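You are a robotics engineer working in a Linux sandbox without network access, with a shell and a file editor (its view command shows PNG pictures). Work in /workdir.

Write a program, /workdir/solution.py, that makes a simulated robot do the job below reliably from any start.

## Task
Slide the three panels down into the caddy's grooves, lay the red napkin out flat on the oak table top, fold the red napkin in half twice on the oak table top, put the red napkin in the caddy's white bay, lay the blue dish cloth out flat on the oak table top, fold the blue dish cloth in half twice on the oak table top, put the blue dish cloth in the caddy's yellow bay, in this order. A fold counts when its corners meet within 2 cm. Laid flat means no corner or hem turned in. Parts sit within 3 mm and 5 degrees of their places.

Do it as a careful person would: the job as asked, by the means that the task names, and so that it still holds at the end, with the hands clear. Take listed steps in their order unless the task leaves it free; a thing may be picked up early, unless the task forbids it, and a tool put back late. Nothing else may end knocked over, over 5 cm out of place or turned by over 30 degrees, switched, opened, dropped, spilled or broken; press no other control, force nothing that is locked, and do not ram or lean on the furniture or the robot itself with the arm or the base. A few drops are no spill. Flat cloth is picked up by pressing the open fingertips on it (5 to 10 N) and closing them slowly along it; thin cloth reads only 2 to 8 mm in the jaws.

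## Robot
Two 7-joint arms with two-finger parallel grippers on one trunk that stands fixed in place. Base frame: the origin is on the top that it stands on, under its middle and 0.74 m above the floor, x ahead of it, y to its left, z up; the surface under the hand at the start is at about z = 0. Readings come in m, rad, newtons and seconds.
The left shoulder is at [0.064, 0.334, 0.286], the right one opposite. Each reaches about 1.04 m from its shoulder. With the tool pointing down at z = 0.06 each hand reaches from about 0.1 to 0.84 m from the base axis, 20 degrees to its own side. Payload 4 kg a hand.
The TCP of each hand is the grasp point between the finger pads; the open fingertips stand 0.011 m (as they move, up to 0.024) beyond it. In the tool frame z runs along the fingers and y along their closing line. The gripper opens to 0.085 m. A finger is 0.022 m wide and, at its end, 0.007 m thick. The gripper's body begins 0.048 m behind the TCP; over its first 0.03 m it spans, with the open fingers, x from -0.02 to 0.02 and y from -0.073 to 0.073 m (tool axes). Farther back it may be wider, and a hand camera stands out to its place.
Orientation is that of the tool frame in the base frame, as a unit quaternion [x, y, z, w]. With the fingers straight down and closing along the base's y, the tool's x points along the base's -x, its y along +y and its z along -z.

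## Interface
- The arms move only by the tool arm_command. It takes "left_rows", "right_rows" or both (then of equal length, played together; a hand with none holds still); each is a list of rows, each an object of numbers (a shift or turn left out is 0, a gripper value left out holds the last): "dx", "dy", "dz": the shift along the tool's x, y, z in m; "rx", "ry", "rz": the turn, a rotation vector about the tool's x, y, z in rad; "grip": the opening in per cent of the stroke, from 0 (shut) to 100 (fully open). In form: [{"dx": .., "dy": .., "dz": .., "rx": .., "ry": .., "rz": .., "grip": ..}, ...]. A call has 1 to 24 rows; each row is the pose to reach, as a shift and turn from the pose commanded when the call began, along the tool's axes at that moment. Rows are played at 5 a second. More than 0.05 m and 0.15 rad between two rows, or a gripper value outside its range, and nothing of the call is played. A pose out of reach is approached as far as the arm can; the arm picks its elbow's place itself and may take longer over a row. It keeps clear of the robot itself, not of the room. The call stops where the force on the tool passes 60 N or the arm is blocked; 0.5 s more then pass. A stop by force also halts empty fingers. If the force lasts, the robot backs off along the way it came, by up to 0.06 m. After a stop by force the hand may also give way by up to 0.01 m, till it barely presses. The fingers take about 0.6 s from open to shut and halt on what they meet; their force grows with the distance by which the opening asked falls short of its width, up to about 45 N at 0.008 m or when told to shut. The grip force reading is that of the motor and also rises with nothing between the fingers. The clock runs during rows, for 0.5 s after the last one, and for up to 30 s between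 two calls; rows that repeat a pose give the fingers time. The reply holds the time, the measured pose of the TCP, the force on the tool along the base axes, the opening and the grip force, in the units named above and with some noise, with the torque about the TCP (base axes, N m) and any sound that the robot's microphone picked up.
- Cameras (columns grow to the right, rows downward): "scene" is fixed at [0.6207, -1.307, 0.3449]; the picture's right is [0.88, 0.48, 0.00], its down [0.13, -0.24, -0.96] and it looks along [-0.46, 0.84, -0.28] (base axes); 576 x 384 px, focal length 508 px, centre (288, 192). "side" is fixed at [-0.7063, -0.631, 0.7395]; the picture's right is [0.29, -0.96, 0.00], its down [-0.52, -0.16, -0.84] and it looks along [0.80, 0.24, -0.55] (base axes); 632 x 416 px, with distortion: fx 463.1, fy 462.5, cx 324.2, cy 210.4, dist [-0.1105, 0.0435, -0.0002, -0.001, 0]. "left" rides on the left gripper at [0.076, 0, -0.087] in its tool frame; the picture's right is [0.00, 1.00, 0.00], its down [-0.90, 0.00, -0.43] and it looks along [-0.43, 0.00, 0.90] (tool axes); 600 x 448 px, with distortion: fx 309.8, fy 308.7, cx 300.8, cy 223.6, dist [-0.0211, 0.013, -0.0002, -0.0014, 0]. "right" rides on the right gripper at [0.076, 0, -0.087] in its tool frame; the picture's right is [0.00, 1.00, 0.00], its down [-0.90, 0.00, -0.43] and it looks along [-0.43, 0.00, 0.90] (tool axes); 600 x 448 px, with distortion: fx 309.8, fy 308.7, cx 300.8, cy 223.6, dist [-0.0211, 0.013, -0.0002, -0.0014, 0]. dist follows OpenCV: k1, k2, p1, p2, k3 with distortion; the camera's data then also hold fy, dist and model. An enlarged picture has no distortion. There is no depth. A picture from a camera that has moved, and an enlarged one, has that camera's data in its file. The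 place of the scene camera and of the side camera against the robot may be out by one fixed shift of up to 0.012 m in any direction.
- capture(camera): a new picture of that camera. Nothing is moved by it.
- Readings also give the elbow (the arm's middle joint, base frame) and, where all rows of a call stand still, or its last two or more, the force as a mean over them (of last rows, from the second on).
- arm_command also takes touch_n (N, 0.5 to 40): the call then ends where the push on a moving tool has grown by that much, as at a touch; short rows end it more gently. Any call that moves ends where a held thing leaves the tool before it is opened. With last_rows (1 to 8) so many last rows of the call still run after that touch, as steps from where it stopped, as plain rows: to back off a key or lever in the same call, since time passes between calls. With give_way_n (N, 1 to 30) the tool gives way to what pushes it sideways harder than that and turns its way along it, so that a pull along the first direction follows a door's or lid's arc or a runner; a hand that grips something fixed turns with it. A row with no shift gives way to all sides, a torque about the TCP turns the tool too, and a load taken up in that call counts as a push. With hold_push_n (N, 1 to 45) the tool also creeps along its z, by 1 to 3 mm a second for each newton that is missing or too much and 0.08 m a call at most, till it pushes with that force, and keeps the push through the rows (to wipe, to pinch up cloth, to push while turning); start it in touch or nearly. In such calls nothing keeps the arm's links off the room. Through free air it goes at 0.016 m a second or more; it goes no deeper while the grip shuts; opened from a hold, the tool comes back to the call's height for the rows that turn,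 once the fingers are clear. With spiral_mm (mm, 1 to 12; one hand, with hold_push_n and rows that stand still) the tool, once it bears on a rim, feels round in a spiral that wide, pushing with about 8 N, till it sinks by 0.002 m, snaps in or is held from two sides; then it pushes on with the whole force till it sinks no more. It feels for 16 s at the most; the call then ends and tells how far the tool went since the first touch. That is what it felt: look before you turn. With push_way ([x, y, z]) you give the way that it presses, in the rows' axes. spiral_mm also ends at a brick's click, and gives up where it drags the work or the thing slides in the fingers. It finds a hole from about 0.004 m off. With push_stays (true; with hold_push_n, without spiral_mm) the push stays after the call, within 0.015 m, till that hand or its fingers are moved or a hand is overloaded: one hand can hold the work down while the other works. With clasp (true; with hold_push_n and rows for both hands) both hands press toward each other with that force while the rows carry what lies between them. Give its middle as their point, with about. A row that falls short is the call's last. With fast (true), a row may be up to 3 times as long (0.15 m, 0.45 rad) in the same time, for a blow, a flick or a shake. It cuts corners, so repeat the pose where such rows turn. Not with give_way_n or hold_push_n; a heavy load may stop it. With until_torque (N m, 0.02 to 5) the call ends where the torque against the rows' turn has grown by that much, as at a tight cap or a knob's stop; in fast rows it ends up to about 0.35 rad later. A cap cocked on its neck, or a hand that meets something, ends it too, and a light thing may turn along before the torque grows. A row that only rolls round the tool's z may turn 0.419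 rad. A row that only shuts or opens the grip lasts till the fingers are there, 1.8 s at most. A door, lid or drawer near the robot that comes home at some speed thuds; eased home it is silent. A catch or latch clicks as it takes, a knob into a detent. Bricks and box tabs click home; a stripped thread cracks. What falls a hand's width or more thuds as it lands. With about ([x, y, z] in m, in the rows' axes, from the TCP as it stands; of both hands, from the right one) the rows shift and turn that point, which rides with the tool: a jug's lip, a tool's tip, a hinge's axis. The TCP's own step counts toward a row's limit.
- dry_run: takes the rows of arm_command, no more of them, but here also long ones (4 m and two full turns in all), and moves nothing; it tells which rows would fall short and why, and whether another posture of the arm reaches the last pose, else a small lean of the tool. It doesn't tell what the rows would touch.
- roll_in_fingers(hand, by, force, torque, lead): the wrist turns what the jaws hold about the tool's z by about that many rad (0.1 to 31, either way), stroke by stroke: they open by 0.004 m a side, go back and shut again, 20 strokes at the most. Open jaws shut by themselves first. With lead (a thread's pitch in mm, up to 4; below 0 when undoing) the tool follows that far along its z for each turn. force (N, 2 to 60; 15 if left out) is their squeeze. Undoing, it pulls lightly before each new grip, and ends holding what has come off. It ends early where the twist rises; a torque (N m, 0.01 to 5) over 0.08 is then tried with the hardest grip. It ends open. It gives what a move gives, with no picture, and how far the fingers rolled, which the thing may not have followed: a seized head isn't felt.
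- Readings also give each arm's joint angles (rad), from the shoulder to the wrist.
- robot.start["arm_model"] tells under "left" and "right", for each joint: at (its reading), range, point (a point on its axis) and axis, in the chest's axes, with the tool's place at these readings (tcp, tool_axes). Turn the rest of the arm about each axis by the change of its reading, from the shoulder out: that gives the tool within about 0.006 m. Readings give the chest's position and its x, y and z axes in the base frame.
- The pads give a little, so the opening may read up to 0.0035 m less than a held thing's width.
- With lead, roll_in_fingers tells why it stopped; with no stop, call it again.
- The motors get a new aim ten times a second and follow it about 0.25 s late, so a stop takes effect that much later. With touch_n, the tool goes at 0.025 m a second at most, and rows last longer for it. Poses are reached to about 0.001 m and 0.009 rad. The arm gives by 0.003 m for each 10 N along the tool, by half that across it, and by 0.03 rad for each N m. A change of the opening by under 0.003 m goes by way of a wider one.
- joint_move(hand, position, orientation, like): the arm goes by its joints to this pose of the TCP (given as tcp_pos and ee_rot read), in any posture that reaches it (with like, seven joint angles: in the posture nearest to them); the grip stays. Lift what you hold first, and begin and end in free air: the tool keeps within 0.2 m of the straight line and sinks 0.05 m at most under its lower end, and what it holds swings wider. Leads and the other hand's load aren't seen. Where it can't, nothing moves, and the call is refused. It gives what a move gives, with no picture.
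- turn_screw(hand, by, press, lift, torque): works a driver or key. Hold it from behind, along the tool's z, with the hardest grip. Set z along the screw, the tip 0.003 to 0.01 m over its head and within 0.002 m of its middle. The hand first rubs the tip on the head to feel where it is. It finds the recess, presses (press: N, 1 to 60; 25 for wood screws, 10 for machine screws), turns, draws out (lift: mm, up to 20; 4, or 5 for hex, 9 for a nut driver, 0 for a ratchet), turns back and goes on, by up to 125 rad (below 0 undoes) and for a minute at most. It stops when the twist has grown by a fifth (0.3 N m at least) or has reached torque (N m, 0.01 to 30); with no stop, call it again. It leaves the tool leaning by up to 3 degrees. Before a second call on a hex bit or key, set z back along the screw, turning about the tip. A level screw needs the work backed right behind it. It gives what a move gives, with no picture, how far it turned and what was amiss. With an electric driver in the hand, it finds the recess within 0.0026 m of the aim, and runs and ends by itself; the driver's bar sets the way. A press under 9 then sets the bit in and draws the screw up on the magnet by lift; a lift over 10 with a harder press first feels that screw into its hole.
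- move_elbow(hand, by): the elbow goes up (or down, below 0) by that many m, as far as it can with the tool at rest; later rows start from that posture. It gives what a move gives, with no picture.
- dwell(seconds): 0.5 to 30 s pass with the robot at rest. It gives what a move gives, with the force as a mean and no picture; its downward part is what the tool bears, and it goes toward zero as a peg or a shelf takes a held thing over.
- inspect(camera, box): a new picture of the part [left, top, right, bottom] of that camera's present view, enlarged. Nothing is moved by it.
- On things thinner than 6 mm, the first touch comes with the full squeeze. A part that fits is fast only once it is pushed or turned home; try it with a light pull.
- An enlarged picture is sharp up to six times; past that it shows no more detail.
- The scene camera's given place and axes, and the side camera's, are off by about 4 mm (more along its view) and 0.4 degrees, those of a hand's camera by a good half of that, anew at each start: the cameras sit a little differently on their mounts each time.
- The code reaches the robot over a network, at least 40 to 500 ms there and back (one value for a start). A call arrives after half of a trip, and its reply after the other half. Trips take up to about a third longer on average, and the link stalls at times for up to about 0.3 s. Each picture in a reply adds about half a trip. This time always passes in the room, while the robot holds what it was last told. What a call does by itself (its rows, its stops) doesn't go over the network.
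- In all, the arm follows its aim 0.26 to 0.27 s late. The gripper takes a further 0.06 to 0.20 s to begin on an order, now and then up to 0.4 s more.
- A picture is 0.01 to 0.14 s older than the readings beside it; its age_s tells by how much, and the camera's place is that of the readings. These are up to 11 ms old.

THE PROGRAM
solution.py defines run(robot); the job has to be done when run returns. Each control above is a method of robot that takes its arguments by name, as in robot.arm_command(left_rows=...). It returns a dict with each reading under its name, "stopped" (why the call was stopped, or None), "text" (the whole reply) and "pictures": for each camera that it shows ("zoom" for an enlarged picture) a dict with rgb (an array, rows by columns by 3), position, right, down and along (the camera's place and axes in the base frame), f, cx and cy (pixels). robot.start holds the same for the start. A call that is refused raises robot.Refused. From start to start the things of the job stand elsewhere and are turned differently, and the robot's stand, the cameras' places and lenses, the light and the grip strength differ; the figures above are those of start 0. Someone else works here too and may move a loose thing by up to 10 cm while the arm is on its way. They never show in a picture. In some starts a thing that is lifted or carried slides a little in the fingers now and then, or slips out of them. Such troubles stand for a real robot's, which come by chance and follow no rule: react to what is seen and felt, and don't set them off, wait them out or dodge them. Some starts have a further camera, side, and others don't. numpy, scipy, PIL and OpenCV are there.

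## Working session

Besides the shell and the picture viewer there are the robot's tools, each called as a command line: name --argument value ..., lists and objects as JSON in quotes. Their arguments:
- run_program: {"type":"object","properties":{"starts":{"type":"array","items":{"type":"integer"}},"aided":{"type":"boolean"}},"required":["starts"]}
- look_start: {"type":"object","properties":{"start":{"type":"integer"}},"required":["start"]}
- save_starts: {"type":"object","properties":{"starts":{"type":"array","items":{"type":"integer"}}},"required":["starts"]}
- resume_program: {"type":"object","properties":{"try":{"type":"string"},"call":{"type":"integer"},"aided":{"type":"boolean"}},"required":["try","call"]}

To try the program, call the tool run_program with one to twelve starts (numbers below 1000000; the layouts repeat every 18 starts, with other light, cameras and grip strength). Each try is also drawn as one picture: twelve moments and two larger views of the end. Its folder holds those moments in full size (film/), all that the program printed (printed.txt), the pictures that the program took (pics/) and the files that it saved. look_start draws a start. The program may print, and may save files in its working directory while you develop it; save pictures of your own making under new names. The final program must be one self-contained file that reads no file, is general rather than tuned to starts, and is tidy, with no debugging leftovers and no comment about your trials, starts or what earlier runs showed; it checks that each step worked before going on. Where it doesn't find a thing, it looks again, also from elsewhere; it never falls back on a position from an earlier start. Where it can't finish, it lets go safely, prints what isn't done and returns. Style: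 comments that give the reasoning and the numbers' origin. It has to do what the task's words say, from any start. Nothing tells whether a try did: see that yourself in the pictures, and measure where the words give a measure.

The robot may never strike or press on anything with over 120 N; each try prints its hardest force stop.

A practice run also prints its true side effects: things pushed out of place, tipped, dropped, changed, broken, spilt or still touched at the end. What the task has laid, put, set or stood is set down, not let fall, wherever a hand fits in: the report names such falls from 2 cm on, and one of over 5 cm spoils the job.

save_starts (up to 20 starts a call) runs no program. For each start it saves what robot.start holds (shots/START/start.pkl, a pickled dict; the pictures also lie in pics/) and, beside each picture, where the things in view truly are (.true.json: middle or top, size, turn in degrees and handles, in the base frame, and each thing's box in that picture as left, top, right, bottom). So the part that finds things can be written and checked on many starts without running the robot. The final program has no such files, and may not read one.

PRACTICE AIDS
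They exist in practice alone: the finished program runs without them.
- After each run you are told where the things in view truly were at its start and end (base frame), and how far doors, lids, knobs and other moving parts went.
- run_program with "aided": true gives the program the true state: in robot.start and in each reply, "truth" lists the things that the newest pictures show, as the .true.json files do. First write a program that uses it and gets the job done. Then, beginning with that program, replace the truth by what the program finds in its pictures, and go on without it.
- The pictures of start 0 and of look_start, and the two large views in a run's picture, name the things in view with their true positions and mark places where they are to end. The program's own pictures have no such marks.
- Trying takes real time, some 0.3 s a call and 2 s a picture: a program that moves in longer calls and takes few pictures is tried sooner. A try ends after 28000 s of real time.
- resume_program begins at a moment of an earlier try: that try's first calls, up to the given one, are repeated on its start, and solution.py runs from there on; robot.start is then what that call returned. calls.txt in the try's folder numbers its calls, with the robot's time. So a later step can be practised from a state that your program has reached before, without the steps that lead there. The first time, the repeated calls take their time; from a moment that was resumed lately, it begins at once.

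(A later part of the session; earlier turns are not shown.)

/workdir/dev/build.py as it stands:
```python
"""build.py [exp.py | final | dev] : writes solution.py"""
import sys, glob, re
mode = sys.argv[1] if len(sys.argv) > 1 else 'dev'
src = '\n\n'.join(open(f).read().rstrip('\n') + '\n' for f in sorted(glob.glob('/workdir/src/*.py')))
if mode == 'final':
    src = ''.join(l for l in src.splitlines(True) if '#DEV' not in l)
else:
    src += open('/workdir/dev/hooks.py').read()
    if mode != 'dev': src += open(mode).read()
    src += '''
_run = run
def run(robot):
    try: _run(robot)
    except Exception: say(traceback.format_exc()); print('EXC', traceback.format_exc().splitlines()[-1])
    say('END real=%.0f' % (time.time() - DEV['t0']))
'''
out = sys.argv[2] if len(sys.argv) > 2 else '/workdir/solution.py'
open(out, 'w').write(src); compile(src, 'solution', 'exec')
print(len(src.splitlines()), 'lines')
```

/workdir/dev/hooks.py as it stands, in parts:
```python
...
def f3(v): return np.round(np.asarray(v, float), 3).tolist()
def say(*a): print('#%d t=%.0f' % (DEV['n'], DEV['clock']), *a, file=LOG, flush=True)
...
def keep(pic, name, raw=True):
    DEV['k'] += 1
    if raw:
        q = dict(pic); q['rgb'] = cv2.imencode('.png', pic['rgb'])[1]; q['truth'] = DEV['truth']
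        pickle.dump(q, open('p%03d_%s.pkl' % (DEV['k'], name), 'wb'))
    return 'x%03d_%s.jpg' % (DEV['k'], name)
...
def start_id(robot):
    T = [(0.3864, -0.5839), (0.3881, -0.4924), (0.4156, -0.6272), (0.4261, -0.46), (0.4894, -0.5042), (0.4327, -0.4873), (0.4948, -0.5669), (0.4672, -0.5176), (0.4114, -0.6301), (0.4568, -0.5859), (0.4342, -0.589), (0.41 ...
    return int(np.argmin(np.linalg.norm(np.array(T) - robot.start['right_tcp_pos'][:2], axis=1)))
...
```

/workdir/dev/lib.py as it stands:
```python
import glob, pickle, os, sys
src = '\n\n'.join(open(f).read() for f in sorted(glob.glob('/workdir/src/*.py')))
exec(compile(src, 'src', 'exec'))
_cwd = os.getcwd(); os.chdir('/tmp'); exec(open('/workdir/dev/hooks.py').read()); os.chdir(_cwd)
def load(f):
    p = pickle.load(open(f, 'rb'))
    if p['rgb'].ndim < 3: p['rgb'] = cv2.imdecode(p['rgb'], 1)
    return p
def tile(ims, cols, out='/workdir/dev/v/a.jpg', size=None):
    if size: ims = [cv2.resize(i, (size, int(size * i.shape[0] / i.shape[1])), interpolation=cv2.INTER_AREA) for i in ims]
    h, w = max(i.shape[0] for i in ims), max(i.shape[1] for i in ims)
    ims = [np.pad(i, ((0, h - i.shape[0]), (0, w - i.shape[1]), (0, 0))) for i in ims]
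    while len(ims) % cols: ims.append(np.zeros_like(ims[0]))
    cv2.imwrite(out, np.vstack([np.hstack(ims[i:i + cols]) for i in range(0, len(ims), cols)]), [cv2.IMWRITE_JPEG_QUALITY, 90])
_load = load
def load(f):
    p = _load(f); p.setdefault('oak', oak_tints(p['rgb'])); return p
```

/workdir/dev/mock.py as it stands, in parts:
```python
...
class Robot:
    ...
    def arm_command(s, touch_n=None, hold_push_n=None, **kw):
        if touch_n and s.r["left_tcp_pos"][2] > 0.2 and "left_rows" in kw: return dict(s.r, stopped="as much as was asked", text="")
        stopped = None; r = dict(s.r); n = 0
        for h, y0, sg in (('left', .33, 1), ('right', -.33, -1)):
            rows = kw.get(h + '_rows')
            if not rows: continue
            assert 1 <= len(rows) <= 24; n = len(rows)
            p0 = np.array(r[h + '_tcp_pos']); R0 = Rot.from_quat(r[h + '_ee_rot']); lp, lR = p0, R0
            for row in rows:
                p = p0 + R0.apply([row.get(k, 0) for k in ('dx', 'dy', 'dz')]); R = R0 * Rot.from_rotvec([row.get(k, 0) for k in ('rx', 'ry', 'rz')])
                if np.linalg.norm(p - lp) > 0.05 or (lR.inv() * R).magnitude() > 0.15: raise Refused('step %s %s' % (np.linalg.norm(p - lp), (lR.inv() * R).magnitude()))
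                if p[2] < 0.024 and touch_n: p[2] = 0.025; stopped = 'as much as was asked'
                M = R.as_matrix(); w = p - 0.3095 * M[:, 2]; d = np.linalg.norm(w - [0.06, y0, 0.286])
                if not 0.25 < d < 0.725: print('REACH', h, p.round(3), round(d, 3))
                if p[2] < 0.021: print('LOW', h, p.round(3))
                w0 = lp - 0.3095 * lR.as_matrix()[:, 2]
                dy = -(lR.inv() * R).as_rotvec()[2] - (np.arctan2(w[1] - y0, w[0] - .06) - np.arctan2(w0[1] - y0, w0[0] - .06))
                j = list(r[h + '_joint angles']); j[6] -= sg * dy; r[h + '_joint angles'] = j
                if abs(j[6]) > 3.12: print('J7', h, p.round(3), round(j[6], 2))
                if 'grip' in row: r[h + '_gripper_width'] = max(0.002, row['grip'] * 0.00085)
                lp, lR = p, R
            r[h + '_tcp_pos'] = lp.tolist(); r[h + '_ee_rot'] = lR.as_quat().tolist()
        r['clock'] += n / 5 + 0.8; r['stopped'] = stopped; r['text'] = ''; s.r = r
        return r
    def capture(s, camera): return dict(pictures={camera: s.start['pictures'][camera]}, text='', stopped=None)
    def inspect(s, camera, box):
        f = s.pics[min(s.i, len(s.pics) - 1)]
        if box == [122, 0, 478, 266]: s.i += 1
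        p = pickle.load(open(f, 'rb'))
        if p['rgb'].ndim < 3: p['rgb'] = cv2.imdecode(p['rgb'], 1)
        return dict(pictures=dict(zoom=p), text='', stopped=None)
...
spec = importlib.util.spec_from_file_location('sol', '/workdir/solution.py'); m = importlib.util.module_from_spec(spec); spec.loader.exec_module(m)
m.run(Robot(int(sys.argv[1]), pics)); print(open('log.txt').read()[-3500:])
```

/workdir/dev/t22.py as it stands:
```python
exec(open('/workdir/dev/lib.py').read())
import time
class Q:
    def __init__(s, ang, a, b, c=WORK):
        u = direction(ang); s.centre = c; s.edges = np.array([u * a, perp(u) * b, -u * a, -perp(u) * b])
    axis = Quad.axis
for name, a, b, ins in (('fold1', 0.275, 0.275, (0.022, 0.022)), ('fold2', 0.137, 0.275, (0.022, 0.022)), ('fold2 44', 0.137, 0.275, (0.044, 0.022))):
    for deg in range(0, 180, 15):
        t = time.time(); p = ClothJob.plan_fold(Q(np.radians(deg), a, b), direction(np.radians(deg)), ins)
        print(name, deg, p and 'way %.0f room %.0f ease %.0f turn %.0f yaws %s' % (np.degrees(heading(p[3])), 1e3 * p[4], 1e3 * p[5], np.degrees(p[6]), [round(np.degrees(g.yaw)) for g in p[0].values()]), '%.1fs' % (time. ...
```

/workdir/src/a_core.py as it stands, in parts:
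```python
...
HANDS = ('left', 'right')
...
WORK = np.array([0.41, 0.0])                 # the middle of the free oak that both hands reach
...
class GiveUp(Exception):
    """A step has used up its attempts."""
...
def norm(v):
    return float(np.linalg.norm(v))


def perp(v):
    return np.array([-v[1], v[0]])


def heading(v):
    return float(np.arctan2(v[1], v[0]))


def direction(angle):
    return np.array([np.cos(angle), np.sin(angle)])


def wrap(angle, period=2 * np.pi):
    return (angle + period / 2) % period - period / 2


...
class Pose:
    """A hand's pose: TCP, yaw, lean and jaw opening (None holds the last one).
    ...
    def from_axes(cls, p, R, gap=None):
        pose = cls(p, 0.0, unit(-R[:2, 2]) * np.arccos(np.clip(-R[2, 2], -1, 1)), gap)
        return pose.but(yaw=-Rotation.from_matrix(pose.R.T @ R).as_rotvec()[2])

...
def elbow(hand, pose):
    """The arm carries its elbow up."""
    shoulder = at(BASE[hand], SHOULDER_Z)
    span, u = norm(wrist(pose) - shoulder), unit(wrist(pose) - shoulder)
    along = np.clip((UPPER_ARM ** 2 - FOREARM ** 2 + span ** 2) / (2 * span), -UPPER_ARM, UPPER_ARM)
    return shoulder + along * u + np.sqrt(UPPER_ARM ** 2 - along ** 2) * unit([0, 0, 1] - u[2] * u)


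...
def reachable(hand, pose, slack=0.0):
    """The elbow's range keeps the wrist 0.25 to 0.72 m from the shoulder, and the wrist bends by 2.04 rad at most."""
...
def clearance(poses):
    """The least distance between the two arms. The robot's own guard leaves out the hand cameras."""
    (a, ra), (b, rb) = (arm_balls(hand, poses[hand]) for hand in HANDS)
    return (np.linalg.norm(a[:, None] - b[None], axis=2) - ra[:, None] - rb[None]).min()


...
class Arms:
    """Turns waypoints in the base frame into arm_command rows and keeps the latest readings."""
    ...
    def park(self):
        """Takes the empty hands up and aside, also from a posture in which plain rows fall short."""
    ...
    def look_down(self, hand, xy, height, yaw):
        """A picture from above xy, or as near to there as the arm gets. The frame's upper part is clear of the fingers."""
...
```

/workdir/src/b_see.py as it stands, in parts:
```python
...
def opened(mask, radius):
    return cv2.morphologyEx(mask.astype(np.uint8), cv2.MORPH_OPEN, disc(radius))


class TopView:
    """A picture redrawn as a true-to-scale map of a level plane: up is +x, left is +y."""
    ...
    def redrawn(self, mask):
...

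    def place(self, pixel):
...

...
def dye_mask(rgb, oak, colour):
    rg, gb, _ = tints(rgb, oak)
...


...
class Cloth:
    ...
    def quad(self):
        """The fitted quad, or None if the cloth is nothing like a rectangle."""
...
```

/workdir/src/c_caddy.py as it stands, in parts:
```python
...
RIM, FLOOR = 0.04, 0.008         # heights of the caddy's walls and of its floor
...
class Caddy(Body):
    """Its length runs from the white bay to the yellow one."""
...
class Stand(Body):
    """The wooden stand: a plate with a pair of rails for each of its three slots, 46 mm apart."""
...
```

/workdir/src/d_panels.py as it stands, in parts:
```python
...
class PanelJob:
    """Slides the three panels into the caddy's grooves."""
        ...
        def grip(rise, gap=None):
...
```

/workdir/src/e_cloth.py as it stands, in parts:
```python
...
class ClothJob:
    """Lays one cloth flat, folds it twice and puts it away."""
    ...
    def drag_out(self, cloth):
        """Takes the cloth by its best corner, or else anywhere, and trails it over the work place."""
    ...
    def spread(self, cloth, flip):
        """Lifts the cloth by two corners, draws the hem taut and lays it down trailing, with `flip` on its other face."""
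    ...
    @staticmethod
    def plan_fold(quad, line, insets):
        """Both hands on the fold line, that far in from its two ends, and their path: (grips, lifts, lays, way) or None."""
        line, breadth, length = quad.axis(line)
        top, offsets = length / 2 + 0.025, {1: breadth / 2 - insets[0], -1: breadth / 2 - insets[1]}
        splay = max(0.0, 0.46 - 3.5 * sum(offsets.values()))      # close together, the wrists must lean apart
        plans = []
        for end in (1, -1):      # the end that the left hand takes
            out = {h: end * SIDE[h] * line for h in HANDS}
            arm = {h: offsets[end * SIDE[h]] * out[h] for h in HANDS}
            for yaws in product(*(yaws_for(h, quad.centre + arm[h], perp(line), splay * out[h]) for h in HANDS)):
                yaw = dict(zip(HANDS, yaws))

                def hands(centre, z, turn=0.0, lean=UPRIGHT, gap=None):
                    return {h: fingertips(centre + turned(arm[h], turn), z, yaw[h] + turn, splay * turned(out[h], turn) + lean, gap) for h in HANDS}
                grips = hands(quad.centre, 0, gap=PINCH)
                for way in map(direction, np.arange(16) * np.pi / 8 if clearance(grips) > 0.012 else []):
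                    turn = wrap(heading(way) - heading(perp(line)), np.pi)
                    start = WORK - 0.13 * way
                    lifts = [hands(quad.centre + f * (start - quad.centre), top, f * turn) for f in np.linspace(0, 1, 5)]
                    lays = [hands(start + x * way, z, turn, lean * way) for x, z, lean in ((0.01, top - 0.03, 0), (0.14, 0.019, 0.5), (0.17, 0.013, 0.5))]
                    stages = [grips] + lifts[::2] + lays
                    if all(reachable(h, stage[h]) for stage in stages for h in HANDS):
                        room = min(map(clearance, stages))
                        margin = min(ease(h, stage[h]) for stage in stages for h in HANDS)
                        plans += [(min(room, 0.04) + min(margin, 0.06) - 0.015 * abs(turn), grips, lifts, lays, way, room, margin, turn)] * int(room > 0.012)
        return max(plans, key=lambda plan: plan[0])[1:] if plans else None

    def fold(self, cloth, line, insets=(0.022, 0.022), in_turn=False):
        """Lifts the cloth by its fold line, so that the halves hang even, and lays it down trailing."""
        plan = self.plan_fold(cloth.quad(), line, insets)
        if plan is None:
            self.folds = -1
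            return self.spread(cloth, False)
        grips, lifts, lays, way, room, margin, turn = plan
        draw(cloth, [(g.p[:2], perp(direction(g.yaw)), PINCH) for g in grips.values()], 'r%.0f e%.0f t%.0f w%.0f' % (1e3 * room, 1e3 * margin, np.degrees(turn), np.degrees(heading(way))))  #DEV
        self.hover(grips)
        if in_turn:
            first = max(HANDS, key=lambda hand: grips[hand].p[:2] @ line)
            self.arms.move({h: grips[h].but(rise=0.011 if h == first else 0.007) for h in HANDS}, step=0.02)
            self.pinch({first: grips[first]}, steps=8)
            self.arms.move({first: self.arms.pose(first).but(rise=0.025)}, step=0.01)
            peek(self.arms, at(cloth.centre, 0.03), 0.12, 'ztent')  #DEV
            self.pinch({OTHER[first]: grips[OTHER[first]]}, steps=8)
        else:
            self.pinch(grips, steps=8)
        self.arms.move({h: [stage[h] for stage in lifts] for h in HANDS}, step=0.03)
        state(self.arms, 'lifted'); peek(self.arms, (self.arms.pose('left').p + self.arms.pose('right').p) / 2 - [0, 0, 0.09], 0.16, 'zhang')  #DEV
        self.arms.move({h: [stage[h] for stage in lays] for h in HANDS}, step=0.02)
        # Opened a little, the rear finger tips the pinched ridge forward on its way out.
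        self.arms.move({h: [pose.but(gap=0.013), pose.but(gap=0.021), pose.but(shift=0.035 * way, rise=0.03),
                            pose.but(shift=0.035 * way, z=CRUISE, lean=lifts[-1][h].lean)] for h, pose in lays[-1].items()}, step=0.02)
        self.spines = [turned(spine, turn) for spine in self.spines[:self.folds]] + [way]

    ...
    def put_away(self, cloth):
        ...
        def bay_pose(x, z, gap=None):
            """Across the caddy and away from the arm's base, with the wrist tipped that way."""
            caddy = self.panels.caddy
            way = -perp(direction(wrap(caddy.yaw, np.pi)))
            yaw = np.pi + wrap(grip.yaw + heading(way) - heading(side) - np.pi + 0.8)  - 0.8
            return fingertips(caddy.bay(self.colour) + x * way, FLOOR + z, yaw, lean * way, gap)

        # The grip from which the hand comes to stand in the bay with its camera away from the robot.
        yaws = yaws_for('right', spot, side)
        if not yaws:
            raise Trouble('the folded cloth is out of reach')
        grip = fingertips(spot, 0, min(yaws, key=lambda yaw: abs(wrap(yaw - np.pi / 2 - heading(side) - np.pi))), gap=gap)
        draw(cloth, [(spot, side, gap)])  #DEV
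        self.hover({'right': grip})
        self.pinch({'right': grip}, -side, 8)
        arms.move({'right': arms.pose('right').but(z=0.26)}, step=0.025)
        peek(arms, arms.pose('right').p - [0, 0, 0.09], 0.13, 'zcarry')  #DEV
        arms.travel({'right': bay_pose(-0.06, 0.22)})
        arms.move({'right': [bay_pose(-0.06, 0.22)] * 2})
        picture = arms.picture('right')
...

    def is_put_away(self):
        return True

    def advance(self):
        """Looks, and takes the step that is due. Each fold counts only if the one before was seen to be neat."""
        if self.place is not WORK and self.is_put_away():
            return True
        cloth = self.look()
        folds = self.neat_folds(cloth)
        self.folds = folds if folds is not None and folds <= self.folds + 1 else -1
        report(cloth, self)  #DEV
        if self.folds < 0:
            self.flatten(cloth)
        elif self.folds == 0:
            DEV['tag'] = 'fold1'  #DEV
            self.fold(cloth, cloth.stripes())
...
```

```bash
cd /workdir; python3 - <<'E'
def sub(f, a, b):
    s = open(f).read(); assert s.count(a) == 1, (f, a, s.count(a)); open(f, 'w').write(s.replace(a, b))
C = 'src/e_cloth.py'
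sub(C, """    def is_put_away(self):
        return True
""", '''    def is_put_away(self):
        """True if all the dye lies inside the bay, in a patch of the folded cloth's size."""
        caddy, bay = self.panels.caddy, self.panels.caddy.bay(self.colour)
        picture = self.arms.look_down('right', bay, 0.5, np.pi / 2)
        view = TopView(picture, bay, 0.2, FLOOR + 0.005)
        dye = opened(view.redrawn(dye_mask(picture['rgb'], picture['oak'], self.colour)), 2)
        cv2.imwrite(keep(picture, self.colour + 'bay'), view.rgb[:, :, ::-1])  #DEV
        if dye.sum() * view.scale ** 2 < 0.008:
            return False
        points = view.place(np.argwhere(dye)[:, ::-1]) - bay
        extent = max(np.abs(points @ caddy.along).max(), np.abs(points @ perp(caddy.along)).max())
        sides = cv2.minAreaRect(points.astype(np.float32))[1]
        say('BAY extent %.0f sides %.0f %.0f' % (1e3 * extent, 1e3 * sides[0], 1e3 * sides[1]), 'middle', f3(points.mean(0)))  #DEV
        return True
''')
sub(C, "def plan_fold(quad, line, insets):", "def plan_fold(quad, line, insets, ways):")
sub(C, "for way in map(direction, np.arange(16) * np.pi / 8 if clearance(grips) > 0.012 else []):\n                    turn = wrap(heading(way) - heading(perp(line)), np.pi)\n",
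       "for way, spin in product(ways if clearance(grips) > 0.012 else [], (1, -1)):\n                    turn = wrap(heading(way) - heading(spin * perp(line)))\n")
sub(C, "if all(reachable(h, stage[h]) for stage in stages for h in HANDS):\n                        room", "if abs(turn) < 2 and all(reachable(h, stage[h]) for stage in stages for h in HANDS):\n                        room")
sub(C, "plan = self.plan_fold(cloth.quad(), line, insets)", "# The first fold is laid away from the robot, from where the second is within reach of both hands.\n        ways = [direction(k * np.pi / 8) for k in range(16 if self.folds else 1)]\n        plan = self.plan_fold(cloth.quad(), line, insets, ways)")
sub(C, "np.linspace(0, 1, 5)]", "np.linspace(0, 1, 7)]")
sub(C, "stages = [grips] + lifts[::2] + lays", "stages = [grips] + lifts[::3] + lays")
sub(C, """            yaw = np.pi + wrap(grip.yaw + heading(way) - heading(side) - np.pi + 0.8)  - 0.8
""", """            yaw = np.pi / 2 + wrap(grip.yaw + heading(way) - heading(side) - np.pi / 2)
""")
sub(C, "key=lambda yaw: abs(wrap(yaw - np.pi / 2 - heading(side) - np.pi))", "key=lambda yaw: abs(wrap(yaw + np.pi / 2 - heading(side)))")
E
sed -i "s/direction(np.radians(deg)), ins)/direction(np.radians(deg)), ins, [direction(k * np.pi \/ 8) for k in range(16 if a < 0.2 else 1)])/; s/range(0, 180, 15)/(range(0, 180, 10) if a > 0.2 else range(-40, 41, 10))/" dev/t22.py; python3 dev/t22.py | head -27
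cat > dev/exp14.py <<'E'

class Job(ClothJob):
    def neat_folds(self, cloth):
        q = cloth.quad()
        if self.folds == 1 and cloth.area < 0.027 and q is not None: return 2
        if q is None: return None
        if cloth.area > 0.068 and q.missing.max() < 0.04 and q.sides.min() > 0.255 and q.bulge < 0.008: return 0
        if self.folds >= 0 and 0.034 < cloth.area < 0.043 and q.sides.max() > 0.26 and np.sort(q.sides)[1] < 0.155: return 1
    def flatten(self, cloth):
        if time.time() - DEV['t0'] > LIMIT: raise GiveUp('time')
        wide = cloth.area > 0.064
        self.stalls = 0 if wide or cloth.area > self.widest + 0.004 else self.stalls + 1
        self.widest = max(self.widest, cloth.area) if not wide else 0
        if norm(cloth.centre - WORK) > 0.2 or self.stalls % 3 == 2: DEV['tag'] = 'drag'; self.drag_out(cloth)
        else: DEV['tag'] = 'spread'; self.spread(cloth, False)
    def fold(self, cloth, line):
        v = self.variant
        if self.folds == 0: return ClothJob.fold(self, cloth, line if v in 'AB' else perp(line))
        DEV['tag'] = 'fold2' + v
        ClothJob.fold(self, cloth, line, {'A': (0.022, 0.022), 'B': (0.018, 0.032), 'C': (0.018, 0.032), 'D': (0.044, 0.022)}[v], v in 'BC')
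LIMIT = 1750
def run(robot):
    a = Arms(robot); panels = PanelJob(a); k = start_id(robot)
    panels.run(); say('PANELS DONE')
    for i, colour in enumerate(('red', 'blue')):
        job = Job(a, panels, colour); job.variant = 'ABCD'[(k + 2 * i) % 4]
        try: job.run()
        except GiveUp as g: print(colour, g)
    a.park()
E
python3 dev/build.py dev/exp14.py
```

```text
fold1 0 way 0 room 41 ease 57 turn 90 yaws [180, 180] 0.3s
fold1 10 way 0 room 63 ease 57 turn 80 yaws [190, 190] 0.2s
fold1 20 way 0 room 68 ease 57 turn 70 yaws [200, 200] 0.3s
fold1 30 way 0 room 68 ease 57 turn 60 yaws [210, 210] 0.1s
fold1 40 way 0 room 68 ease 57 turn 50 yaws [220, 220] 0.1s
fold1 50 way 0 room 68 ease 57 turn 40 yaws [230, 230] 0.1s
fold1 60 way 0 room 68 ease 57 turn 30 yaws [60, 60] 0.2s
fold1 70 way 0 room 68 ease 57 turn 20 yaws [70, 70] 0.2s
fold1 80 way 0 room 68 ease 57 turn 10 yaws [80, 80] 0.1s
fold1 90 way 0 room 68 ease 57 turn 0 yaws [90, 90] 0.1s
fold1 100 way 0 room 68 ease 57 turn -10 yaws [100, 100] 0.1s
fold1 110 way 0 room 68 ease 57 turn -20 yaws [110, 110] 0.1s
fold1 120 way 0 room 68 ease 57 turn -30 yaws [120, 120] 0.1s
fold1 130 way 0 room 68 ease 57 turn -40 yaws [130, 130] 0.1s
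fold1 140 way 0 room 68 ease 57 turn -50 yaws [140, 140] 0.1s
fold1 150 way 0 room 68 ease 57 turn -60 yaws [150, 150] 0.2s
fold1 160 way 0 room 68 ease 57 turn -70 yaws [160, 160] 0.3s
fold1 170 way 0 room 63 ease 57 turn -80 yaws [170, 170] 0.3s
fold2 -40 None 0.0s
fold2 -30 way -90 room 27 ease 40 turn 30 yaws [-30, 150] 0.4s
fold2 -20 way -90 room 27 ease 40 turn 20 yaws [-20, 160] 1.1s
fold2 -10 way -90 room 27 ease 40 turn 10 yaws [-10, 170] 1.1s
fold2 0 way 90 room 17 ease 40 turn 0 yaws [180, 360] 1.2s
fold2 10 way 90 room 27 ease 40 turn -10 yaws [190, 370] 1.1s
fold2 20 way 90 room 27 ease 40 turn -20 yaws [200, 380] 1.0s
fold2 30 way 90 room 27 ease 40 turn -30 yaws [210, 390] 0.5s
fold2 40 None 0.0s
1697 lines
```

```bash
cd /workdir; python3 - <<'E'
s = open('dev/mock.py').read()
s = s.replace("r[h + '_ee_rot'] = lR.as_quat().tolist()\n", "r[h + '_ee_rot'] = lR.as_quat().tolist()\n            r[h + '_elbow'] = m.elbow(h, m.Pose.from_axes(lp, lR.as_matrix())).tolist(); r[h + '_grip_force'] = 30 * (r[h + '_gripper_width'] < 0.0025)\n")
s = s.replace("if p[2] < 0.021: print", "if p[2] < 0.017: print")
s = s.replace("m.run(Robot", "exec(os.environ.get('PRE', ''), m.__dict__)\nm.run(Robot")
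open('dev/mock.py', 'w').write(s)
E
ls runs/012_start1/p*.pkl | xargs -n1 basename | tr '\n' ' '; R=runs/012_start1; PRE='
def _r(self): self.caddy = Caddy([0.19, -0.545], 0.1); self.filled = {-1, 0, 1}; self.stand = Stand([0.08, -0.82], 0)
PanelJob.run = _r
PanelJob.look_at_caddy = lambda s: None' python3 dev/mock.py 1 $R/p*first.pkl $R/p*_it.pkl $R/p*fold1.pkl $R/p*fold2*.pkl $R/p*moved.pkl runs/012_start3/p*first.pkl runs/012_start3/p*_it.pkl 2>&1 | cut -c1-170 | tail -50
```

```text
p001_pan0.pkl p002_pan1.pkl p003_pan2.pkl p004_pan3.pkl p005_pan4.pkl p006_first.pkl p007_it.pkl p008_it.pkl p009_it.pkl p010_flip.pkl p014_ironP.pkl p016_ironZ.pkl p017_flip.pkl p019_fold1.pkl p022_fold2notch.pkl p024_moved.pkl red it has not come to lie in its bay, neatly folded
blue it has not come to lie in its bay, neatly folded
86] w0.0020 F[-0.5, 0.2, -0.1] j0.6
#2505 t=5147 RESULT 384_bluefold1 folds 0 A741 s 271 281 275 268 m 11 23 10 12 b 12 50 7 26 g2
#2509 t=5158 pinched real=222 l [0.535, -0.03, 0.028] w0.0020 F[0.3, -0.4, 0.5] j-0.2 | r [0.307, -0.048, 0.028] w0.0020 F[-0.5, 0.2, -0.1] j0.6
#2510 t=5163 lifted real=222 l [0.28, 0.115, 0.186] w0.0020 F[0.3, -0.4, 0.5] j-0.2 | r [0.28, -0.115, 0.186] w0.0020 F[-0.5, 0.2, -0.1] j0.6
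#2516 t=5174 RESULT 386_bluefold1 folds 0 A741 s 271 281 275 268 m 11 23 10 12 b 12 50 7 26 g2
#2520 t=5185 pinched real=223 l [0.535, -0.03, 0.028] w0.0020 F[0.3, -0.4, 0.5] j-0.2 | r [0.307, -0.048, 0.028] w0.0020 F[-0.5, 0.2, -0.1] j0.6
#2521 t=5189 lifted real=223 l [0.28, 0.115, 0.186] w0.0020 F[0.3, -0.4, 0.5] j-0.2 | r [0.28, -0.115, 0.186] w0.0020 F[-0.5, 0.2, -0.1] j0.6
#2527 t=5201 RESULT 388_bluefold1 folds 0 A741 s 271 281 275 268 m 11 23 10 12 b 12 50 7 26 g2
#2531 t=5212 pinched real=224 l [0.535, -0.03, 0.028] w0.0020 F[0.3, -0.4, 0.5] j-0.2 | r [0.307, -0.048, 0.028] w0.0020 F[-0.5, 0.2, -0.1] j0.6
#2532 t=5216 lifted real=224 l [0.28, 0.115, 0.186] w0.0020 F[0.3, -0.4, 0.5] j-0.2 | r [0.28, -0.115, 0.186] w0.0020 F[-0.5, 0.2, -0.1] j0.6
#2538 t=5228 RESULT 390_bluefold1 folds 0 A741 s 271 281 275 268 m 11 23 10 12 b 12 50 7 26 g2
#2542 t=5239 pinched real=225 l [0.535, -0.03, 0.028] w0.0020 F[0.3, -0.4, 0.5] j-0.2 | r [0.307, -0.048, 0.028] w0.0020 F[-0.5, 0.2, -0.1] j0.6
#2543 t=5243 lifted real=225 l [0.28, 0.115, 0.186] w0.0020 F[0.3, -0.4, 0.5] j-0.2 | r [0.28, -0.115, 0.186] w0.0020 F[-0.5, 0.2, -0.1] j0.6
#2549 t=5255 RESULT 392_bluefold1 folds 0 A741 s 271 281 275 268 m 11 23 10 12 b 12 50 7 26 g2
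#2553 t=5265 pinched real=226 l [0.535, -0.03, 0.028] w0.0020 F[0.3, -0.4, 0.5] j-0.2 | r [0.307, -0.048, 0.028] w0.0020 F[-0.5, 0.2, -0.1] j0.6
#2554 t=5270 lifted real=226 l [0.28, 0.115, 0.186] w0.0020 F[0.3, -0.4, 0.5] j-0.2 | r [0.28, -0.115, 0.186] w0.0020 F[-0.5, 0.2, -0.1] j0.6
#2560 t=5281 RESULT 394_bluefold1 folds 0 A741 s 271 281 275 268 m 11 23 10 12 b 12 50 7 26 g2
#2564 t=5292 pinched real=227 l [0.535, -0.03, 0.028] w0.0020 F[0.3, -0.4, 0.5] j-0.2 | r [0.307, -0.048, 0.028] w0.0020 F[-0.5, 0.2, -0.1] j0.6
#2565 t=5297 lifted real=228 l [0.28, 0.115, 0.186] w0.0020 F[0.3, -0.4, 0.5] j-0.2 | r [0.28, -0.115, 0.186] w0.0020 F[-0.5, 0.2, -0.1] j0.6
#2571 t=5308 RESULT 396_bluefold1 folds 0 A741 s 271 281 275 268 m 11 23 10 12 b 12 50 7 26 g2
#2575 t=5319 pinched real=229 l [0.535, -0.03, 0.028] w0.0020 F[0.3, -0.4, 0.5] j-0.2 | r [0.307, -0.048, 0.028] w0.0020 F[-0.5, 0.2, -0.1] j0.6
#2576 t=5323 lifted real=229 l [0.28, 0.115, 0.186] w0.0020 F[0.3, -0.4, 0.5] j-0.2 | r [0.28, -0.115, 0.186] w0.0020 F[-0.5, 0.2, -0.1] j0.6
#2582 t=5335 RESULT 398_bluefold1 folds 0 A741 s 271 281 275 268 m 11 23 10 12 b 12 50 7 26 g2
#2586 t=5346 pinched real=230 l [0.535, -0.03, 0.028] w0.0020 F[0.3, -0.4, 0.5] j-0.2 | r [0.307, -0.048, 0.028] w0.0020 F[-0.5, 0.2, -0.1] j0.6
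#2587 t=5350 lifted real=230 l [0.28, 0.115, 0.186] w0.0020 F[0.3, -0.4, 0.5] j-0.2 | r [0.28, -0.115, 0.186] w0.0020 F[-0.5, 0.2, -0.1] j0.6
#2593 t=5362 RESULT 400_bluefold1 folds 0 A741 s 271 281 275 268 m 11 23 10 12 b 12 50 7 26 g2
#2597 t=5373 pinched real=231 l [0.535, -0.03, 0.028] w0.0020 F[0.3, -0.4, 0.5] j-0.2 | r [0.307, -0.048, 0.028] w0.0020 F[-0.5, 0.2, -0.1] j0.6
#2598 t=5377 lifted real=231 l [0.28, 0.115, 0.186] w0.0020 F[0.3, -0.4, 0.5] j-0.2 | r [0.28, -0.115, 0.186] w0.0020 F[-0.5, 0.2, -0.1] j0.6
#2602 t=5388 END real=231
```

```bash
cd /workdir; sed -i 's/        f = s.pics\[min(s.i, len(s.pics) - 1)\]/        if s.i >= len(s.pics): raise KeyboardInterrupt\n        f = s.pics[s.i]/; s/^m.run(Robot(int(sys.argv\[1\]), pics)); print/try: m.run(Robot(int(sys.argv[1]), pics))\nexcept KeyboardInterrupt: pass\nprint/' dev/mock.py; sed -i 's/\[-3500:\]/[-6000:]/' dev/mock.py; cat > dev/pre.txt <<'E'
def _r(self): self.caddy = Caddy([0.19, -0.545], 0.1); self.filled = {-1, 0, 1}; self.stand = Stand([0.08, -0.82], 0)
PanelJob.run = _r
PanelJob.look_at_caddy = lambda s: None
E
R=runs/012_start1; PRE="$(cat dev/pre.txt)" python3 dev/mock.py 1 $R/p006* $R/p006* $R/p007* $R/p017* $R/p*fold1.pkl $R/p*fold2*.pkl $R/p024* runs/012_start3/p*first.pkl runs/012_start3/p*first.pkl runs/012_start3/p*first.pkl runs/012_start3/p*first.pkl runs/012_start3/p007* 2>&1 | cut -c1-170 | tail -50
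```

```text
#0 t=0 PANELS DONE
#7 t=15 RESULT 002_red folds -1 A221 
#11 t=23 pinched real=1 l [0.372, 0.226, 0.028] w0.0020 F[0.3, -0.4, 0.5] j-0.2 | r [0.4, -0.48, 0.3] w0.0850 F[-0.5, 0.2, -0.1] j0.6
#18 t=39 RESULT 003_reddrag folds -1 A451 
#23 t=54 pinched real=2 l [0.421, 0.118, 0.028] w0.0020 F[0.3, -0.4, 0.5] j-0.2 | r [0.317, -0.094, 0.028] w0.0020 F[-0.5, 0.2, -0.1] j0.6
#31 t=73 RESULT 004_redspread folds 0 A758 s 275 278 271 274 m 5 0 5 2 b 9 8 7 8 g2
#36 t=86 pinched real=4 l [0.315, -0.017, 0.028] w0.0020 F[0.3, -0.4, 0.5] j-0.2 | r [0.544, -0.023, 0.028] w0.0020 F[-0.5, 0.2, -0.1] j0.6
#37 t=90 lifted real=4 l [0.28, 0.115, 0.187] w0.0020 F[0.3, -0.4, 0.5] j-0.2 | r [0.28, -0.115, 0.187] w0.0020 F[-0.5, 0.2, -0.1] j0.6
#43 t=102 RESULT 006_redfold1 folds 1 A385 s 281 138 272 138 m -4 -0 4 -1 b 3 8 9 7 g1
#48 t=113 pinched real=8 l [0.531, 0.019, 0.028] w0.0020 F[0.3, -0.4, 0.5] j-0.2 | r [0.304, 0.015, 0.028] w0.0500 F[-0.5, 0.2, -0.1] j0.6
#53 t=120 pinched real=8 l [0.531, 0.019, 0.053] w0.0020 F[0.3, -0.4, 0.5] j-0.2 | r [0.304, 0.015, 0.028] w0.0020 F[-0.5, 0.2, -0.1] j0.6
#54 t=124 lifted real=8 l [0.587, -0.007, 0.118] w0.0020 F[0.3, -0.4, 0.5] j-0.2 | r [0.427, -0.167, 0.118] w0.0020 F[-0.5, 0.2, -0.1] j0.6
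#60 t=134 RESULT 009_redfold2B folds 2 A199 s 142 134 138 153 m 12 -1 5 2 b 5 7 13 8 g2
#64 t=145 pinched real=8 l [0.38, 0.48, 0.3] w0.0850 F[0.3, -0.4, 0.5] j-0.2 | r [0.421, -0.027, 0.028] w0.0020 F[-0.5, 0.2, -0.1] j0.6
#69 t=154 hover 1.0
#70 t=158 in bay real=9 l [0.38, 0.48, 0.3] w0.0850 F[0.3, -0.4, 0.5] j-0.2 | r [0.097, -0.599, 0.044] w0.0020 F[-0.5, 0.2, -0.1] j0.6
```

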